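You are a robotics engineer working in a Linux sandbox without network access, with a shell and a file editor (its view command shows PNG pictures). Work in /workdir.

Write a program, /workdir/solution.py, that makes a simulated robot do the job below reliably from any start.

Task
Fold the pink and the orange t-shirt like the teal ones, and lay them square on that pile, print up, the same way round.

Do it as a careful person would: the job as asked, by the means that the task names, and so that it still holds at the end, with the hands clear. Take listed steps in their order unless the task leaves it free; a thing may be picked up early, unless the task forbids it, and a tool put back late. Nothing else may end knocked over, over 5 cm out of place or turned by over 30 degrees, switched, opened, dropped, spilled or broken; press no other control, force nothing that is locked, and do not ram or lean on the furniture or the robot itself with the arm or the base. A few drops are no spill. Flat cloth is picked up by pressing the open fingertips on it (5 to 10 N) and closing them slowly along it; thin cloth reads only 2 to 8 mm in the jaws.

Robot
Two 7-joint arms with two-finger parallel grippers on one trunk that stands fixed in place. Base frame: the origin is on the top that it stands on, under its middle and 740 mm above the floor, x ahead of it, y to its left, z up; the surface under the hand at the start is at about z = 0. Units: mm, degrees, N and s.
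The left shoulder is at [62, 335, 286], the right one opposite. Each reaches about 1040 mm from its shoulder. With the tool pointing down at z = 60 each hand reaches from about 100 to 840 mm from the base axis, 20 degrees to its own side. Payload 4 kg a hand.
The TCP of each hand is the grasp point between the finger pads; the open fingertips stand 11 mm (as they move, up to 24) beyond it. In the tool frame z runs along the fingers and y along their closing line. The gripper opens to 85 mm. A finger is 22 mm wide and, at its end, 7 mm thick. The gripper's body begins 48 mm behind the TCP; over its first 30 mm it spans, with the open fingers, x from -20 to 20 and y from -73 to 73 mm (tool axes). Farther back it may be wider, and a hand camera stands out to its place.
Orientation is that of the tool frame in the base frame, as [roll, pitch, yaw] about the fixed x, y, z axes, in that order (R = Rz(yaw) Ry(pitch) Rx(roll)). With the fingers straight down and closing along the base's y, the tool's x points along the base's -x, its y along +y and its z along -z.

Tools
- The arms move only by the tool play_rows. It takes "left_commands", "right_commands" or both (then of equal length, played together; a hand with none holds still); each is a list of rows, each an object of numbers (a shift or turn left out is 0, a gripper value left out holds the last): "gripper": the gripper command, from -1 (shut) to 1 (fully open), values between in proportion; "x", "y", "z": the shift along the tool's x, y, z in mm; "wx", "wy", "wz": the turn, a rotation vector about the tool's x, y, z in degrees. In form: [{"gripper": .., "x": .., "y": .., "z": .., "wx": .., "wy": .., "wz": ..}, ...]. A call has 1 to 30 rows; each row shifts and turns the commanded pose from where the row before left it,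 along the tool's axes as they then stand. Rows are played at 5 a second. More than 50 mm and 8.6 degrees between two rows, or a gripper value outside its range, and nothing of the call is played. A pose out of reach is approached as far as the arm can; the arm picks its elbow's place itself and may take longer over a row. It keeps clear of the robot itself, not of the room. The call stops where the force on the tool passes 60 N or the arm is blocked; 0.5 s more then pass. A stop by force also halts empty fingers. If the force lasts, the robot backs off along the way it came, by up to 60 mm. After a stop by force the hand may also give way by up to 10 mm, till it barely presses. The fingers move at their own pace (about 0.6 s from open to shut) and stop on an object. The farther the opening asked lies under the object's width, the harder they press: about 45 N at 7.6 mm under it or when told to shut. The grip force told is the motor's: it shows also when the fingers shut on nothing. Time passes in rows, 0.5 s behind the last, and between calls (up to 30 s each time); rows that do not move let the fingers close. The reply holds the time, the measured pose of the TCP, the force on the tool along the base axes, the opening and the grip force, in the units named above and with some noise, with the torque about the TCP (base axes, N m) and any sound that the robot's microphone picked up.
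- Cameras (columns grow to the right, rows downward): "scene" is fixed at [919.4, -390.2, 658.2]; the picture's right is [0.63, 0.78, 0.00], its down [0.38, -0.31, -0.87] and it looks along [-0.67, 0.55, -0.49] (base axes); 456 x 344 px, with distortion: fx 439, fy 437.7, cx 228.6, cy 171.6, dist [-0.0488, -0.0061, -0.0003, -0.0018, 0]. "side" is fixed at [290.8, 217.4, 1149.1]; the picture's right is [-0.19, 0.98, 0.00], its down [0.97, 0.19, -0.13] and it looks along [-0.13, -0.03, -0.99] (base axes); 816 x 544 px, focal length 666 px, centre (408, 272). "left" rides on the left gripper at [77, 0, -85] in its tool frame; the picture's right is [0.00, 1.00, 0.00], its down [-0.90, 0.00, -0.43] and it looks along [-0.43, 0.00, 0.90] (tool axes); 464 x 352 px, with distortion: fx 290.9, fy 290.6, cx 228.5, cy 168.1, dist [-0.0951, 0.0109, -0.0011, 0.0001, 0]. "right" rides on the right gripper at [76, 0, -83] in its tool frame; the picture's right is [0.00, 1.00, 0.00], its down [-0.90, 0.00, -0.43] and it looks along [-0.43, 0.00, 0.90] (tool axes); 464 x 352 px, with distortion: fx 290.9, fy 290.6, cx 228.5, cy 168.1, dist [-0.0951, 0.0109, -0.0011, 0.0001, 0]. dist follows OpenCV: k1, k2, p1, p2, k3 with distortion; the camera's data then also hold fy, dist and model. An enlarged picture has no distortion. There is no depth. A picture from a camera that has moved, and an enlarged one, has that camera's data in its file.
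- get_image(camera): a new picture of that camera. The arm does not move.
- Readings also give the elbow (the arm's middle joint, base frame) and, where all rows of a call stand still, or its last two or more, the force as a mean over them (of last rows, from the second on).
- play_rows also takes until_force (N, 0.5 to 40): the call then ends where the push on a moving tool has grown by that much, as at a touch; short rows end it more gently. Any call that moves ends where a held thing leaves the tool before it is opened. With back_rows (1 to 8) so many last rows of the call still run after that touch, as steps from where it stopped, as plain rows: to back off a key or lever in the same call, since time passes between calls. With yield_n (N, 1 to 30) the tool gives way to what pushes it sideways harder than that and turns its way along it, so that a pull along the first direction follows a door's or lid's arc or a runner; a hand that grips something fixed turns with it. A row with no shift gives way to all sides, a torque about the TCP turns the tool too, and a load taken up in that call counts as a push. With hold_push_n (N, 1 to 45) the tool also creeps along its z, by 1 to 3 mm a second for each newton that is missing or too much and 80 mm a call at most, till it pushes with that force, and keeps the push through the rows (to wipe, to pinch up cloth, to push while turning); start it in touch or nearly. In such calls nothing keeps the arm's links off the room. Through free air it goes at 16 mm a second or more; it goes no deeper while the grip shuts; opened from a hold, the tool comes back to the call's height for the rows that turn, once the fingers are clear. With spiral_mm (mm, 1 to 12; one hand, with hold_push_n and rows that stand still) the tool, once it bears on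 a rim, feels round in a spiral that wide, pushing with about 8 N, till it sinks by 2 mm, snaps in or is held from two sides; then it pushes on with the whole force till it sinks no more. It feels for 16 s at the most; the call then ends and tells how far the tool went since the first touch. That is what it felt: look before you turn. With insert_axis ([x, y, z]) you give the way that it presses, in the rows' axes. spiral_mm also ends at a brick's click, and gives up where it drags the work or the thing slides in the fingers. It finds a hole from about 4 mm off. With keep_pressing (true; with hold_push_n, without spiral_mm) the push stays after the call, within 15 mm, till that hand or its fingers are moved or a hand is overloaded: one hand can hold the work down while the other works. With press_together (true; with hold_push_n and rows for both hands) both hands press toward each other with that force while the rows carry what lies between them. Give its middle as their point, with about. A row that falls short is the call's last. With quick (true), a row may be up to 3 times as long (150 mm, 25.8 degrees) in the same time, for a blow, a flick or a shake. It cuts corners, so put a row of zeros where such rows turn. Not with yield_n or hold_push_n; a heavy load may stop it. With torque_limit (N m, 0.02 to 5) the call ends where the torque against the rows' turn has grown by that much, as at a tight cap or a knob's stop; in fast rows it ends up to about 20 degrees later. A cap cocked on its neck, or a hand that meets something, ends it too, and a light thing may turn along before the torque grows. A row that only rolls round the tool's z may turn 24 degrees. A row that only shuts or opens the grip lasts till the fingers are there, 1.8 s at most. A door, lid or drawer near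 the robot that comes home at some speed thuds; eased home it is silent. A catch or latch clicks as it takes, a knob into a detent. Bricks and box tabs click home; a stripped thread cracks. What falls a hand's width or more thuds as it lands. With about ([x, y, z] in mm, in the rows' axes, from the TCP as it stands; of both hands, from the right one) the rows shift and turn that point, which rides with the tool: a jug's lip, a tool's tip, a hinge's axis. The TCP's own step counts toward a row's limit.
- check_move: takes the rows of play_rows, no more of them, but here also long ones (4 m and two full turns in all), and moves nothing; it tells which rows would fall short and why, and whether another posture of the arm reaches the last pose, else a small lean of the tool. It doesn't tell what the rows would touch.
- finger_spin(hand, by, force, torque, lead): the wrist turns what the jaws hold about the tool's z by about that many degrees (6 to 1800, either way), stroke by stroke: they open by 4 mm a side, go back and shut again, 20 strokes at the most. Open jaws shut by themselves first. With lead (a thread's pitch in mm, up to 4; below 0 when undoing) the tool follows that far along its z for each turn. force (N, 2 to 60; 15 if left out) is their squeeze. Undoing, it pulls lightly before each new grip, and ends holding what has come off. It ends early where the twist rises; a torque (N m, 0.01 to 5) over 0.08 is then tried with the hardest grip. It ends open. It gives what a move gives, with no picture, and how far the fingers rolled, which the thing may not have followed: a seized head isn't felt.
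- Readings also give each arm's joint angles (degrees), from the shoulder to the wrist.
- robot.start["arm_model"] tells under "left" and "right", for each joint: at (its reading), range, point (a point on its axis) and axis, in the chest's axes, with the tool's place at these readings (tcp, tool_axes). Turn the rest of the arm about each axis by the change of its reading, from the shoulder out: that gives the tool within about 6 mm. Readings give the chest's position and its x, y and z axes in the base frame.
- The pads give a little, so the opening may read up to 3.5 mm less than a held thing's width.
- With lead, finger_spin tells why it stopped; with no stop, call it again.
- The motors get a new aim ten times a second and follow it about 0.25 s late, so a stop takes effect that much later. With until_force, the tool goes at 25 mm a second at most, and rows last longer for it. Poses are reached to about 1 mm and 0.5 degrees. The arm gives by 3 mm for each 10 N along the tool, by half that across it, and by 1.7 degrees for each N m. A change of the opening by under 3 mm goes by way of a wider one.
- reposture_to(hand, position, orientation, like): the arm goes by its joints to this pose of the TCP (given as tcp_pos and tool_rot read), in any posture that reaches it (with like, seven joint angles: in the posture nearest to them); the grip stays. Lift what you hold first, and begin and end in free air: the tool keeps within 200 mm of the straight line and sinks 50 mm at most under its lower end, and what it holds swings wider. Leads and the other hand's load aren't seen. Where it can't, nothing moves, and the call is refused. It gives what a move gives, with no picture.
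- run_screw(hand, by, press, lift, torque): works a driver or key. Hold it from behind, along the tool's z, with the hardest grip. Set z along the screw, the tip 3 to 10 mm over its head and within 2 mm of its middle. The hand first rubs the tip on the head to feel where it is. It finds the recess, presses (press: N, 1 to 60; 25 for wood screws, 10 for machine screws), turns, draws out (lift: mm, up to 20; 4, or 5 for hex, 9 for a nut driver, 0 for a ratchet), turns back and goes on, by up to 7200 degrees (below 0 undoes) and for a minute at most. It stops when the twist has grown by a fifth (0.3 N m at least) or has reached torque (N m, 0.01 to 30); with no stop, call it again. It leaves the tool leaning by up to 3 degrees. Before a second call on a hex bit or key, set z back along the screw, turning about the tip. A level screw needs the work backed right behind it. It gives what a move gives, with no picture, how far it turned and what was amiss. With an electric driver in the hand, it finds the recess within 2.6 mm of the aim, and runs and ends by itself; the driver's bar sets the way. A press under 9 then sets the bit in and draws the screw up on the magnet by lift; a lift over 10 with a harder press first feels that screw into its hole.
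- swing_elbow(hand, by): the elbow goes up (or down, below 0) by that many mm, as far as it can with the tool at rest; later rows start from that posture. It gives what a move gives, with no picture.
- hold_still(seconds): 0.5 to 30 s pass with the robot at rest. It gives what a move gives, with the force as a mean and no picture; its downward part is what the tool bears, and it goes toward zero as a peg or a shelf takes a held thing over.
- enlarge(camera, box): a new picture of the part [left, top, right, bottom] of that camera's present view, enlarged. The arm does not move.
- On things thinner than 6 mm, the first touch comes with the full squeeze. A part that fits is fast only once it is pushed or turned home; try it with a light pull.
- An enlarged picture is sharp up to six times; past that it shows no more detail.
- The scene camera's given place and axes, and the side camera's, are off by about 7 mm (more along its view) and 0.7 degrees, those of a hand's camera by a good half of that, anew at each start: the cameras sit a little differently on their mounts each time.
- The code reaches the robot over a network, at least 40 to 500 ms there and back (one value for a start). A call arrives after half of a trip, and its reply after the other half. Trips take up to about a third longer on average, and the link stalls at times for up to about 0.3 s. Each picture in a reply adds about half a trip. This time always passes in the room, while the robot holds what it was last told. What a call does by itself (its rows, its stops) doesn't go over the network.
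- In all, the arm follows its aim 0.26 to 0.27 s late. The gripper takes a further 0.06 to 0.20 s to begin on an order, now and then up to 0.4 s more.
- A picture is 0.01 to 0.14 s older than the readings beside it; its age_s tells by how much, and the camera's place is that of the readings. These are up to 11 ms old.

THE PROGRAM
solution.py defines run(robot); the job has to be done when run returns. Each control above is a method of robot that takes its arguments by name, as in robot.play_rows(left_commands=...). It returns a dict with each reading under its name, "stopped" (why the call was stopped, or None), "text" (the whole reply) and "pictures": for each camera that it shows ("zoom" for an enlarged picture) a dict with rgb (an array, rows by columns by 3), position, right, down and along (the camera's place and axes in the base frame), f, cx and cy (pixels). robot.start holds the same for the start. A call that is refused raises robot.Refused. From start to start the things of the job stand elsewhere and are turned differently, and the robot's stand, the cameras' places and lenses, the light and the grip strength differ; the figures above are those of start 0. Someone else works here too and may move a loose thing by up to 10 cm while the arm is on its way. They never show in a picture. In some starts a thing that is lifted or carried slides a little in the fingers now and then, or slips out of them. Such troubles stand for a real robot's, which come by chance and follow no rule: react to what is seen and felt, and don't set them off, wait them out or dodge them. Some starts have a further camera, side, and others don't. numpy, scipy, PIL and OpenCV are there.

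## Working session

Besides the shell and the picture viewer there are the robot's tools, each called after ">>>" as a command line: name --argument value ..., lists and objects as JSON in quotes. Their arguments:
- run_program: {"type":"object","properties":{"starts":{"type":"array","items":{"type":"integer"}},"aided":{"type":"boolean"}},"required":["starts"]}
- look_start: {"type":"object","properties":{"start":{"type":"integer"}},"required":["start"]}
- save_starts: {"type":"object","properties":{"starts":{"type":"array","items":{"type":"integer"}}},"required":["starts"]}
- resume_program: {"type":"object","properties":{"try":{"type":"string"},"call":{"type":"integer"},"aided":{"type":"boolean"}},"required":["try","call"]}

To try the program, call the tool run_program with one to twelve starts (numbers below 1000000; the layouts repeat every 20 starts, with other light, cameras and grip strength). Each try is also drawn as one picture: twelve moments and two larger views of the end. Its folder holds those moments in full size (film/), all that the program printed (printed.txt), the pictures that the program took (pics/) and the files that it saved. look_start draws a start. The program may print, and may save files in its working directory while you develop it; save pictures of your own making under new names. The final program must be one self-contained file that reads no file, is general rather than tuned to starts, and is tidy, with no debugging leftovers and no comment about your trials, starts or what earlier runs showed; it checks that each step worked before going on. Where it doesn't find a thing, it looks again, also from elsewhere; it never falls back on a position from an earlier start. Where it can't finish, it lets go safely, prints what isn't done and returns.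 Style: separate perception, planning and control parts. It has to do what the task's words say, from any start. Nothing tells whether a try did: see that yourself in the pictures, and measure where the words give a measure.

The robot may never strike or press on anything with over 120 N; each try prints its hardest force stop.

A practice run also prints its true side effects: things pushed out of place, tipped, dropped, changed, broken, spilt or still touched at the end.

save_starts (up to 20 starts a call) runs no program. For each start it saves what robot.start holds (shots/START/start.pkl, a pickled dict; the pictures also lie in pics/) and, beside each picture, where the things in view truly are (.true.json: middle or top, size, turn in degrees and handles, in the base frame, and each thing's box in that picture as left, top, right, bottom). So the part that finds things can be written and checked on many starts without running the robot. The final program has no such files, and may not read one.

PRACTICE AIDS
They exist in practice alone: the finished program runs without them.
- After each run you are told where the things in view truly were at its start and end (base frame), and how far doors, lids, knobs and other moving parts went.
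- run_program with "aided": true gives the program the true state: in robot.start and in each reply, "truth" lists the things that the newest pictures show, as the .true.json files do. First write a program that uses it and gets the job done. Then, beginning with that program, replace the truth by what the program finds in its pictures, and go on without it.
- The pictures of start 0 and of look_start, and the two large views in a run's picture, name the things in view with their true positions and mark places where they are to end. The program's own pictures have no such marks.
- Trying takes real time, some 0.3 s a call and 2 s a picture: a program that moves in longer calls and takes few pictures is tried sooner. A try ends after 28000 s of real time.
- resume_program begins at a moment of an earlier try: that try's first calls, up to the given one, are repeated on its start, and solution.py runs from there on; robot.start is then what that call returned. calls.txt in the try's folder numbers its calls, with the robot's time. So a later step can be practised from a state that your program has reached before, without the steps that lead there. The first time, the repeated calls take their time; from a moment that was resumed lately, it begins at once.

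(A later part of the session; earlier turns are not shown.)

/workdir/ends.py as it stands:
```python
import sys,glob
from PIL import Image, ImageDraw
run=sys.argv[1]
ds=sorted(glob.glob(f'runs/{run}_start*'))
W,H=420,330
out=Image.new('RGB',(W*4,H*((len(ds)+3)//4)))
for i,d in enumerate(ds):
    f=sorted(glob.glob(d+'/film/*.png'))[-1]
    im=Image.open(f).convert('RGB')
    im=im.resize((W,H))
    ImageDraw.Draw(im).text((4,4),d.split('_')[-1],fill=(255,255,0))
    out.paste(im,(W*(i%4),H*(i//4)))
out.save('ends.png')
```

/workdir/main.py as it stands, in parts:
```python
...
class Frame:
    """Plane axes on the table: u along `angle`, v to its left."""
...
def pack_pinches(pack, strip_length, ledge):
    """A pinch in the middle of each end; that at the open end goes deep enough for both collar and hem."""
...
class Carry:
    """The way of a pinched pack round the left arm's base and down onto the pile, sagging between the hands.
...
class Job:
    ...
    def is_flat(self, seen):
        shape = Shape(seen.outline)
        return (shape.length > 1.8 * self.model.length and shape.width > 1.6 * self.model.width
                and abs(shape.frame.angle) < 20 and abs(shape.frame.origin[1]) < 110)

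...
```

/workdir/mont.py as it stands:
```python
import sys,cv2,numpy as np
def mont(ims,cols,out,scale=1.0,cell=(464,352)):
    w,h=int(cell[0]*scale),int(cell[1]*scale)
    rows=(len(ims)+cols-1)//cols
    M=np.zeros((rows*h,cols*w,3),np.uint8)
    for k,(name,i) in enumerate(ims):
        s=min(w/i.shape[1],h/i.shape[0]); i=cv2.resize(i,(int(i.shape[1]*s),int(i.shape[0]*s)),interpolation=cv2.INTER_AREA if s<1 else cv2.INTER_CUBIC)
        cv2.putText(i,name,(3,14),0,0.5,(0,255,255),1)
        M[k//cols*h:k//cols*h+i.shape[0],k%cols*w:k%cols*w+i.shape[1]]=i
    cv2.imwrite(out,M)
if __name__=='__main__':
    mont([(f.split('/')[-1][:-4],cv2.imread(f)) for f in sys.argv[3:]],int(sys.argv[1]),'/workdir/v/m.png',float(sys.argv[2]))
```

View /workdir/v/m.png

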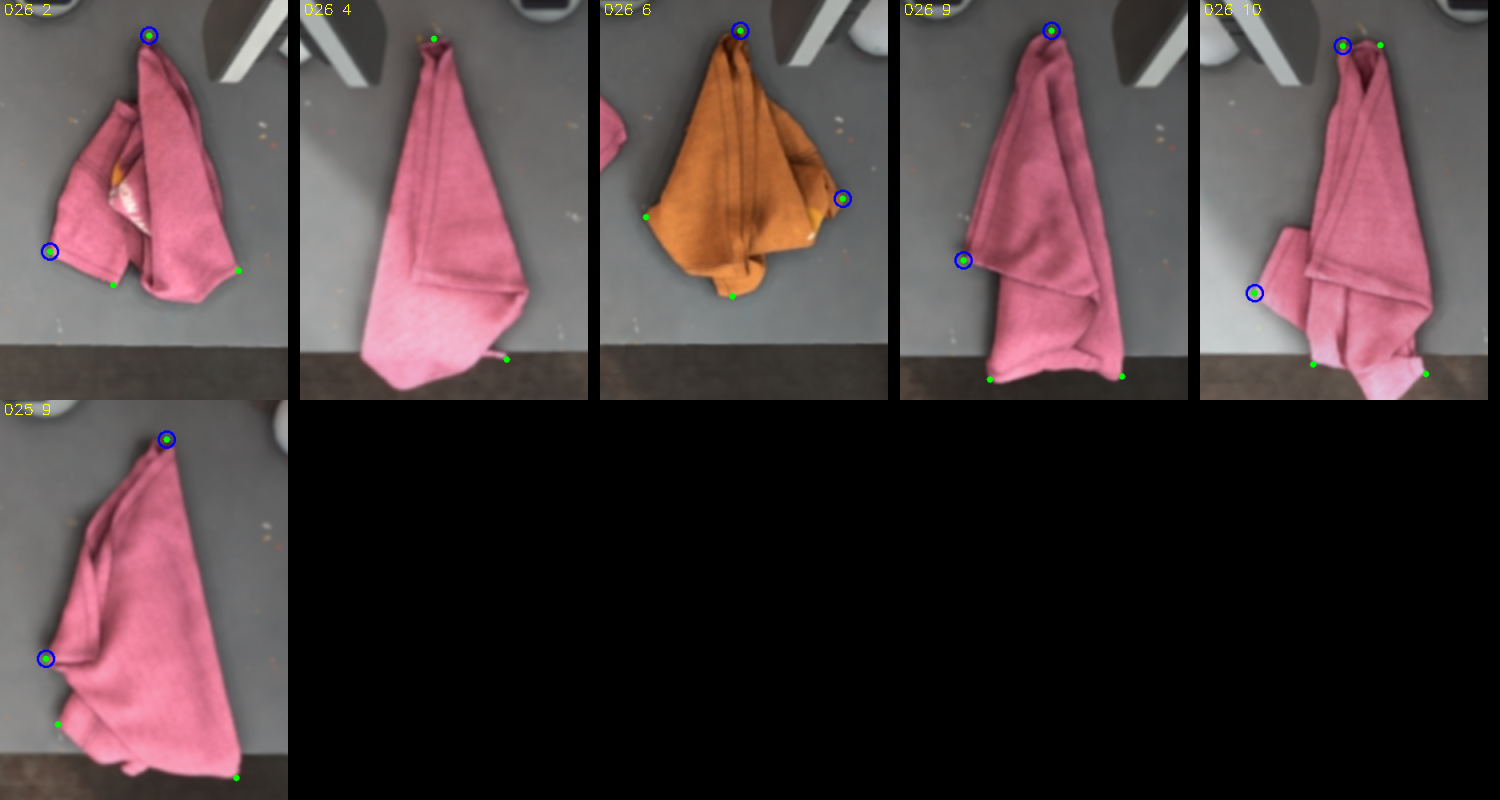

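```bash
cd /workdir && python - <<'E'
s=open('main.py').read()
a='''        return (shape.length > 1.8 * self.model.length and shape.width > 1.6 * self.model.width
                and abs(shape.frame.angle) < 20 and'''
b='''        return (shape.length > 1.8 * self.model.length and 1.6 < shape.width / self.model.width < 2.0
                and abs(shape.frame.angle) < 12 and'''
assert a in s; open('main.py','w').write(s.replace(a,b))
E
diff main_v7.py main.py; awk 'length>135{print FILENAME": "FNR": "length}' main.py
python - <<'E'
import numpy as np, main as M, kin
for ty in (545,495):
  for hgt in (37,70):
    pack=type('P',(),dict(frame=M.Frame([295,2.7],-2),collar_end=-103,fold_end=108))
    P=M.pack_pinches(pack,439,469); w=M.Carry(pack,P,M.Frame([12,ty],1.5),hgt)
    kin.chk(f'{ty} {hgt} over',**{h:(w.legs[-1][h][-1].pos,w.legs[-1][h][-1].rot) for h in M.HANDS})
    kin.chk(f'{ty} {hgt} down',**{h:(w.lower[h][-1].pos,w.lower[h][-1].rot) for h in M.HANDS})
E
cp main.py main_v8.py; cp main.py solution.py
```

```text
30a31,34
> class Slip(Trouble):
>     """The cloth left a hand on the way."""
> 
> 
276,277c280,281
<     def hem_stayed(self, view, colour):
<         """Whether a view with the open end lifted still shows cloth at both of the hem's corners."""
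---
>     def corners_down(self, view, colour):
>         """At how many of the hem's two corners a view with the open end lifted still shows cloth."""
280c284
<         return all(view.shows(colour, corner).mean() > 0.5 for corner in corners)
---
>         return sum(view.shows(colour, corner).mean() > 0.5 for corner in corners)
365c369
<     """A pinch across the hem at each of its corners; a hand far from its shoulder leans to reach."""
---
>     """A pinch across the hem at each of its corners; a hand far from its shoulder, or very near it, leans to reach."""
367,369c371,373
<     for hand, (corner, out) in zip(HANDS, hem):
<         axis = (out + 90) % 180 - 90
<         lean = np.clip((distance(corner, SHOULDER[hand][:2]) - 660) / 6, 0, 38)
---
>     for (hand, s), (corner, out) in zip(SIDE.items(), hem):
>         axis, reach = (out + 90) % 180 - 90, distance(corner, SHOULDER[hand][:2])
>         lean = np.clip((reach - 660) / 6, 0, 38) + np.sign(SHOULDER[hand][1] - corner[1]) * np.clip((270 - reach) / 6, 0, 13)
371c375
<         pinches[hand] = Pinch(corner - 14 * SIDE[hand] * unit(axis + 90), yaw - 90 + out - axis, tool(yaw, lean, yaw), 24, 38)
---
>         pinches[hand] = Pinch(corner - 14 * s * unit(axis + 90), yaw - 90 + out - axis, tool(yaw, lean, yaw), 24, 38)
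378,379c382
<     return {h: [start[h].moved(90 * UP),
<                 Pose.by_tip([380, 0.72 * y + s * (half - 8), 300], blend(start[h].rot, tool(90), 0.4)),
---
>     return {h: [Pose.by_tip([380, 0.72 * y + s * (half - 8), 300], blend(start[h].rot, tool(90), 0.4)),
427c430
<         pull = max(168 - f.origin[0], 0)
---
>         pull = max(178 - f.origin[0], 0)
479a483
>     LAG, LAG_ANGLE = 6, 3.5     # the cloth trails behind the hands, so they go and turn that much farther
481,482c485,486
<     def __init__(self, pack, pinches, target, height):
<         f = pack.frame
---
>     def __init__(self, pack, pinches, place, height):
>         f, target = pack.frame, Frame(place.point(-self.LAG, 0), place.angle + self.LAG_ANGLE)
540c544
<             raise Trouble(reply["stopped"])
---
>             raise (Slip if "left the tool" in reply["stopped"] else Trouble)(reply["stopped"])
584a589,600
>     def haul(self, paths, step):
>         """Move both hands; if one loses the cloth the other takes it on, so that it is neither dropped nor left hanging."""
>         while any(paths.values()):
>             paths = self.subdivide(paths, step)
>             try:
>                 self.move(paths, step)
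>                 return
>             except Slip:
>                 print("A hand lost the cloth; the other goes on.")
>                 reached = np.argmin([distance(pose.pos, self.pose("left").pos) for pose in paths["left"]])
>                 paths = {h: path[reached + 1:] for h, path in paths.items()}
> 
587c603,604
<         goal = dict(hand=hand, position=pose.pos.tolist(), orientation=Rotation.from_matrix(pose.rot).as_euler("xyz", degrees=True).tolist())
---
>         angles = Rotation.from_matrix(pose.rot).as_euler("xyz", degrees=True)
>         goal = dict(hand=hand, position=pose.pos.tolist(), orientation=angles.tolist())
660c677
<                 raise Trouble(f"it slipped from the {h} hand")
---
>                 raise Slip(f"it slipped from the {h} hand")
774,775c791
<         arms.move(hang_paths({h: arms.pose(h) for h in HANDS}), step=38)
<         self.places[seen.colour] = BENCH
---
>         arms.move({h: [arms.pose(h).moved(90 * UP)] for h in HANDS}, step=38)
777c793,795
<         arms.move(lay_paths(self.ledge), step=38)
---
>         arms.haul(hang_paths({h: arms.pose(h) for h in HANDS}), step=38)
>         self.places[seen.colour] = BENCH
>         arms.haul(lay_paths(self.ledge), step=38)
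815c833
<                 if not pack.hem_stayed(arms.view("left", 3), colour):
---
>                 if pack.corners_down(arms.view("left", 3), colour) <= (0 if tries_left else 1):
882,883c900,901
<         return (shape.length > 1.8 * self.model.length and shape.width > 1.6 * self.model.width
<                 and abs(shape.frame.angle) < 20 and abs(shape.frame.origin[1]) < 110)
---
>         return (shape.length > 1.8 * self.model.length and 1.6 < shape.width / self.model.width < 2.0
>                 and abs(shape.frame.angle) < 12 and abs(shape.frame.origin[1]) < 110)
main.py: 276: 137
545 37 over | l err0 q[-126, 8, 6, 129, -17, 55, 56] pole251 own151 | r err0 q[79, 69, 4, 30, -43, 56, 24] pole60 own622 | gap 39
545 37 down | l err0 q[-133, 23, 3, 135, -23, 34, 68] pole251 own157 | r err0 q[78, 76, 4, 31, -47, 50, 32] pole68 own619 | gap 56
545 70 over | l err0 q[-123, 5, 10, 126, -15, 60, 54] pole251 own151 | r err0 q[79, 68, 4, 27, -42, 59, 21] pole60 own626 | gap 39
545 70 down | l err0 q[-132, 18, 3, 133, -19, 41, 63] pole251 own157 | r err0 q[78, 74, 4, 30, -45, 52, 29] pole68 own621 | gap 62
495 37 over | l err0 q[-127, 3, 14, 134, -14, 55, 62] pole251 own104 | r err0 q[73, 66, 3, 45, -64, 59, 37] pole92 own589 | gap 40
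495 37 down | l err0 q[-141, 21, 3, 140, -21, 32, 75] pole250 own112 | r err0 q[72, 75, 3, 43, -67, 57, 45] pole99 own595 | gap 55
495 70 over | l err0 q[-136, 0, 4, 131, -13, 61, 60] pole251 own105 | r err0 q[73, 64, 3, 44, -63, 61, 34] pole91 own592 | gap 40
495 70 down | l err0 q[-140, 15, 4, 138, -17, 40, 70] pole250 own113 | r err0 q[72, 72, 3, 43, -65, 58, 42] pole99 own595 | gap 55
```

```bash
cd /workdir && cmp solution.py main_v8.py && cmp solution.py main.py && wc -l solution.py && python -c "import ast;ast.parse(open('solution.py').read())" && ls
```

```text
955 solution.py
__pycache__
devtail.py
dry.py
e.py
ends.png
ends.py
ext.py
kin.py
lib0.py
lib1.py
main.py
main_v1.py
main_v2.py
main_v3.py
main_v4.py
main_v5.py
main_v6.py
main_v7.py
main_v7_run024.py
main_v8.py
mont.py
pics
piles.py
rs.py
runs
sheet.py
shots
slip.py
solution.py
start0
summ.sh
t_carry.py
t_floor.py
t_halve.py
t_hang.py
t_kite.py
t_near.py
t_peek.py
t_peek2.py
t_print.py
t_print2.py
t_strip.py
tools.py
v
var.py
```

>>> run_program --starts '[111,113,114,115,116,117,118,119,120,123,127,132]'

```text
start 111: the program ran to its end; ended at 561 s after 237 calls; force stops 0; side effects: none; picture: runs/030_start111/film.png
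truly, at the start (base frame, mm): pink t-shirt middle [231.0, -150.0, 9.0]; orange t-shirt middle [259.0, 602.0, 9.0]
truly, at the end (base frame, mm): pink t-shirt middle [10.0, 543.0, 54.0]; orange t-shirt middle [16.0, 546.0, 81.0]
The pink shirt is spread flat.
The pink shirt is folded in at the left.
The pink shirt is folded in at the right.
The pink shirt is folded in half.
Done: the pink shirt lies on the pile, 218 x 182 mm (the teal one: 221 x 181), 10 mm off its middle and turned by -4 degrees.
The orange shirt is spread flat.
The orange shirt is folded in at the left.
The orange shirt is folded in at the right.
The orange shirt is folded in half.
Done: the orange shirt lies on the pile, 212 x 166 mm (the teal one: 221 x 181), 12 mm off its middle and turned by -6 degrees.

start 113: the program ran to its end; ended at 575 s after 245 calls; force stops 0; side effects: none; picture: runs/030_start113/film.png
truly, at the start (base frame, mm): pink t-shirt middle [270.0, -165.0, 9.0]; orange t-shirt middle [259.0, 602.0, 9.0]
truly, at the end (base frame, mm): pink t-shirt middle [13.0, 545.0, 55.0]; orange t-shirt middle [21.0, 544.0, 86.0]
The pink shirt is spread flat.
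The pink shirt is folded in at the left.
The pink shirt is folded in at the right.
The pink shirt is folded in half.
Done: the pink shirt lies on the pile, 220 x 171 mm (the teal one: 218 x 179), 9 mm off its middle and turned by -1 degrees.
The orange shirt is spread flat.
The orange shirt is folded in at the left.
The orange shirt is folded in at the right.
The orange shirt is folded in half.
Done: the orange shirt lies on the pile, 213 x 162 mm (the teal one: 218 x 179), 1 mm off its middle and turned by -1 degrees.

start 114: the program ran to its end; ended at 544 s after 237 calls; force stops 0; side effects: none; picture: runs/030_start114/film.png
truly, at the start (base frame, mm): pink t-shirt middle [279.0, -220.0, 9.0]; orange t-shirt middle [260.0, 602.0, 9.0]
truly, at the end (base frame, mm): pink t-shirt middle [15.0, 543.0, 57.0]; orange t-shirt middle [13.0, 548.0, 86.0]
The pink shirt is spread flat.
The pink shirt is folded in at the left.
The pink shirt is folded in at the right.
The pink shirt is folded in half.
Done: the pink shirt lies on the pile, 211 x 175 mm (the teal one: 220 x 180), 9 mm off its middle and turned by -3 degrees.
The orange shirt is spread flat.
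The orange shirt is folded in at the left.
The orange shirt is folded in at the right.
The orange shirt is folded in half.
Done: the orange shirt lies on the pile, 206 x 167 mm (the teal one: 220 x 180), 5 mm off its middle and turned by -2 degrees.

start 115: the program ran to its end; ended at 655 s after 237 calls; force stops 0; side effects: none; picture: runs/030_start115/film.png
truly, at the start (base frame, mm): pink t-shirt middle [185.0, -131.0, 9.0]; orange t-shirt middle [260.0, 602.0, 9.0]
truly, at the end (base frame, mm): pink t-shirt middle [9.0, 546.0, 56.0]; orange t-shirt middle [11.0, 544.0, 84.0]
The pink shirt is spread flat.
The pink shirt is folded in at the left.
The pink shirt is folded in at the right.
The pink shirt is folded in half.
Done: the pink shirt lies on the pile, 226 x 168 mm (the teal one: 220 x 180), 13 mm off its middle and turned by -2 degrees.
The orange shirt is spread flat.
The orange shirt is folded in at the left.
The orange shirt is folded in at the right.
The orange shirt is folded in half.
Done: the orange shirt lies on the pile, 206 x 172 mm (the teal one: 220 x 180), 10 mm off its middle and turned by -2 degrees.

start 116: the program ran to its end; ended at 640 s after 237 calls; force stops 0; side effects: none; picture: runs/030_start116/film.png
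truly, at the start (base frame, mm): pink t-shirt middle [266.0, -230.0, 9.0]; orange t-shirt middle [259.0, 602.0, 9.0]
truly, at the end (base frame, mm): pink t-shirt middle [26.0, 545.0, 54.0]; orange t-shirt middle [18.0, 534.0, 80.0]
The pink shirt is spread flat.
The pink shirt is folded in at the left.
The pink shirt is folded in at the right.
The pink shirt is folded in half.
Done: the pink shirt lies on the pile, 218 x 179 mm (the teal one: 217 x 179), 6 mm off its middle and turned by 2 degrees.
The orange shirt is spread flat.
The orange shirt is folded in at the left.
The orange shirt is folded in at the right.
The orange shirt is folded in half.
Done: the orange shirt lies on the pile, 205 x 169 mm (the teal one: 217 x 179), 12 mm off its middle and turned by 0 degrees.

start 117: the program ran to its end; ended at 649 s after 245 calls; force stops 0; side effects: none; picture: runs/030_start117/film.png
truly, at the start (base frame, mm): pink t-shirt middle [259.0, -229.0, 9.0]; orange t-shirt middle [259.0, 602.0, 9.0]
truly, at the end (base frame, mm): pink t-shirt middle [16.0, 540.0, 54.0]; orange t-shirt middle [13.0, 546.0, 82.0]
The pink shirt is spread flat.
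The pink shirt is folded in at the left.
The pink shirt is folded in at the right.
The pink shirt is folded in half.
Done: the pink shirt lies on the pile, 214 x 181 mm (the teal one: 219 x 179), 8 mm off its middle and turned by -3 degrees.
The orange shirt is spread flat.
The orange shirt is folded in at the left.
The orange shirt is folded in at the right.
The orange shirt is folded in half.
Done: the orange shirt lies on the pile, 213 x 174 mm (the teal one: 219 x 179), 7 mm off its middle and turned by 0 degrees.

start 118: the program ran to its end; ended at 602 s after 245 calls; force stops 0; side effects: none; picture: runs/030_start118/film.png
truly, at the start (base frame, mm): pink t-shirt middle [277.0, -175.0, 9.0]; orange t-shirt middle [260.0, 602.0, 9.0]
truly, at the end (base frame, mm): pink t-shirt middle [11.0, 535.0, 55.0]; orange t-shirt middle [19.0, 546.0, 84.0]
The pink shirt is spread flat.
The pink shirt is folded in at the left.
The pink shirt is folded in at the right.
The pink shirt is folded in half.
Done: the pink shirt lies on the pile, 216 x 171 mm (the teal one: 218 x 177), 11 mm off its middle and turned by 1 degrees.
The orange shirt is spread flat.
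The orange shirt is folded in at the left.
The orange shirt is folded in at the right.
The orange shirt is folded in half.
Done: the orange shirt lies on the pile, 210 x 166 mm (the teal one: 218 x 177), 5 mm off its middle and turned by -1 degrees.

start 119: the program ran to its end; ended at 560 s after 242 calls; force stops 0; side effects: none; picture: runs/030_start119/film.png
truly, at the start (base frame, mm): pink t-shirt middle [237.0, -152.0, 9.0]; orange t-shirt middle [259.0, 602.0, 9.0]
truly, at the end (base frame, mm): pink t-shirt middle [15.0, 542.0, 55.0]; orange t-shirt middle [14.0, 540.0, 83.0]
The pink shirt is spread flat.
The pink shirt is folded in at the left.
The pink shirt is folded in at the right.
The pink shirt is folded in half.
Done: the pink shirt lies on the pile, 219 x 180 mm (the teal one: 218 x 179), 12 mm off its middle and turned by 0 degrees.
The orange shirt is spread flat.
The orange shirt is folded in at the left.
The orange shirt is folded in at the right.
The orange shirt is folded in half.
Done: the orange shirt lies on the pile, 211 x 174 mm (the teal one: 218 x 179), 7 mm off its middle and turned by 1 degrees.

start 120: the program ran to its end; ended at 544 s after 237 calls; force stops 0; side effects: none; picture: runs/030_start120/film.png
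truly, at the start (base frame, mm): pink t-shirt middle [233.0, -104.0, 9.0]; orange t-shirt middle [259.0, 602.0, 9.0]
truly, at the end (base frame, mm): pink t-shirt middle [10.0, 551.0, 55.0]; orange t-shirt middle [16.0, 545.0, 86.0]
The pink shirt is spread flat.
The pink shirt is folded in at the left.
The pink shirt is folded in at the right.
The pink shirt is folded in half.
Done: the pink shirt lies on the pile, 220 x 162 mm (the teal one: 219 x 180), 12 mm off its middle and turned by -2 degrees.
The orange shirt is spread flat.
The orange shirt is folded in at the left.
The orange shirt is folded in at the right.
The orange shirt is folded in half.
Done: the orange shirt lies on the pile, 213 x 170 mm (the teal one: 219 x 180), 6 mm off its middle and turned by -1 degrees.

start 123: the program ran to its end; ended at 608 s after 237 calls; force stops 0; side effects: none; picture: runs/030_start123/film.png
truly, at the start (base frame, mm): pink t-shirt middle [263.0, -210.0, 9.0]; orange t-shirt middle [259.0, 602.0, 9.0]
truly, at the end (base frame, mm): pink t-shirt middle [15.0, 544.0, 55.0]; orange t-shirt middle [17.0, 542.0, 83.0]
The pink shirt is spread flat.
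The pink shirt is folded in at the left.
The pink shirt is folded in at the right.
The pink shirt is folded in half.
Done: the pink shirt lies on the pile, 230 x 160 mm (the teal one: 219 x 180), 5 mm off its middle and turned by -1 degrees.
The orange shirt is spread flat.
The orange shirt is folded in at the left.
The orange shirt is folded in at the right.
The orange shirt is folded in half.
Done: the orange shirt lies on the pile, 206 x 175 mm (the teal one: 219 x 180), 7 mm off its middle and turned by 1 degrees.

start 127: the program ran to its end; ended at 549 s after 237 calls; force stops 0; side effects: none; picture: runs/030_start127/film.png
truly, at the start (base frame, mm): pink t-shirt middle [295.0, -213.0, 9.0]; orange t-shirt middle [259.0, 602.0, 9.0]
truly, at the end (base frame, mm): pink t-shirt middle [23.0, 545.0, 57.0]; orange t-shirt middle [53.0, 548.0, 84.0]
The pink shirt is spread flat.
The pink shirt is folded in at the left.
The pink shirt is folded in at the right.
The pink shirt is folded in half.
Done: the pink shirt lies on the pile, 215 x 168 mm (the teal one: 218 x 178), 6 mm off its middle and turned by -0 degrees.
The orange shirt is spread flat.
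The orange shirt is folded in at the left.
The orange shirt is folded in at the right.
The orange shirt is folded in half.
Done: the orange shirt lies on the pile, 221 x 161 mm (the teal one: 218 x 178), 25 mm off its middle and turned by 4 degrees.

start 132: the program ran to its end; ended at 704 s after 280 calls; force stops 1, the hardest at 60 N; side effects: none; picture: runs/030_start132/film.png
truly, at the start (base frame, mm): pink t-shirt middle [247.0, -192.0, 9.0]; orange t-shirt middle [259.0, 552.0, 9.0]
truly, at the end (base frame, mm): pink t-shirt middle [14.0, 500.0, 57.0]; orange t-shirt middle [12.0, 489.0, 89.0]
The pink shirt is spread flat.
The pink shirt is folded in at the left.
The pink shirt is folded in at the right.
The pink shirt is folded in half.
The pink shirt: its hem slipped from the fingers.
Not done squarely: the pink shirt lies on the pile, 232 x 167 mm (the teal one: 220 x 179), 13 mm off its middle and turned by 16 degrees.
The orange shirt: stopped in row 2 (right hand): the force on the tool passed its limit at 60 N (the readings are from after the stop); the commanded pose is now the measured one.
The orange shirt is spread flat.
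The orange shirt is folded in at the left.
The orange shirt is folded in at the right.
The orange shirt is folded in half.
Done: the orange shirt lies on the pile, 194 x 169 mm (the teal one: 220 x 179), 7 mm off its middle and turned by -2 degrees.
```

```bash
cd /workdir && python ends.py 030 && python piles.py 030; cat piles.py; cat runs/030_start132/calls.txt | cut -c1-220 | sed -n 95,190p
```

```text
import glob, numpy as np, cv2, sys
from tools import loadpic
import main as M
from mont import mont
run=sys.argv[1]
rows=[]
for d in sorted(glob.glob(f'runs/{run}_start*')):
    got={}
    for f in sorted(glob.glob(d+'/pics/*_left.png')):
        p=loadpic(f)
        for k in ('position','right','down','along'): p[k]=np.array(p[k])
        if abs(p['position'][2]-440)>15 or p['position'][0]>150: continue
        for c,z in (('orange',80),('pink',52),('teal',25)):
            v=M.TopView(p,z)
            o=v.outline(c)
            if o is not None and M.distance(M.middle_of(o),[15,530])<80 and np.ptp(o,axis=0).max()<280:
                ctr=[12,495] if int(d.split('start')[1])%20==12 else [12,545]
                got.setdefault(c,np.clip(v.patch(ctr,145),0,255).astype(np.uint8)[:,:,::-1].copy())
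                break
    for c in ('teal','pink','orange'):
        im=got.get(c,np.zeros((291,291,3),np.uint8))
        im=np.clip(im*(150/max(np.percentile(im,90),1)),0,255).astype(np.uint8)
        rows.append((d.split('start')[1]+' '+c,im))
mont(rows[:18],6,'v/piles_a.png',1,(291,291))
if rows[18:]: mont(rows[18:],6,'v/piles_b.png',1,(291,291))
95 253.8 s play_rows
96 253.9 s get_image
97 257.1 s reposture_to
98 258.4 s play_rows
99 258.6 s get_image
100 266.1 s reposture_to
101 271.6 s reposture_to
102 279.1 s reposture_to
103 280.6 s play_rows
104 280.8 s get_image
105 281.2 s get_image
106 282.4 s play_rows
107 283.8 s play_rows
108 284.9 s play_rows
109 287.1 s play_rows
110 288.8 s play_rows
111 289.1 s get_image
112 291.7 s play_rows
113 291.9 s get_image
114 298.1 s play_rows
115 301.3 s play_rows
116 303.9 s play_rows
117 311.9 s reposture_to
118 317.0 s reposture_to
119 321.5 s reposture_to
120 323.3 s play_rows
121 323.5 s get_image
122 329.0 s reposture_to
123 330.3 s play_rows
124 330.4 s get_image
125 333.6 s reposture_to
126 334.9 s play_rows
127 335.2 s get_image
128 342.8 s reposture_to
129 351.7 s reposture_to
130 359.2 s reposture_to
131 360.9 s play_rows
132 361.1 s get_image
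133 361.5 s get_image
134 362.9 s play_rows
135 364.2 s play_rows
136 365.3 s play_rows
137 367.6 s play_rows
138 369.3 s play_rows
139 369.5 s get_image
140 372.6 s play_rows
141 372.8 s get_image
142 377.7 s play_rows
143 379.6 s swing_elbow
144 381.5 s play_rows
145 382.5 s swing_elbow
146 385.1 s play_rows
147 386.1 s swing_elbow
148 387.9 s play_rows
149 388.9 s swing_elbow
150 391.4 s play_rows
151 394.5 s play_rows
152 399.8 s play_rows
153 402.6 s reposture_to
154 403.9 s play_rows
155 404.1 s get_image
156 407.3 s reposture_to
157 408.6 s play_rows
158 408.8 s get_image
159 416.2 s reposture_to
160 420.9 s reposture_to
161 422.2 s play_rows
162 422.4 s get_image
163 429.8 s reposture_to
164 433.6 s reposture_to
165 435.3 s play_rows
166 435.5 s get_image
167 435.9 s get_image
168 437.2 s play_rows
169 438.5 s play_rows
170 439.6 s play_rows
171 440.7 s play_rows
172 448.0 s play_rows
173 451.9 s reposture_to
174 455.4 s reposture_to
175 459.9 s reposture_to
176 461.2 s play_rows
177 461.4 s get_image
178 468.6 s reposture_to
179 472.6 s reposture_to
180 474.3 s play_rows
181 474.4 s get_image
182 474.8 s get_image
183 476.9 s play_rows
184 478.3 s play_rows
185 479.4 s play_rows
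186 481.7 s play_rows
187 483.2 s play_rows
188 488.2 s play_rows
189 493.3 s play_rows
190 496.2 s play_rows
```

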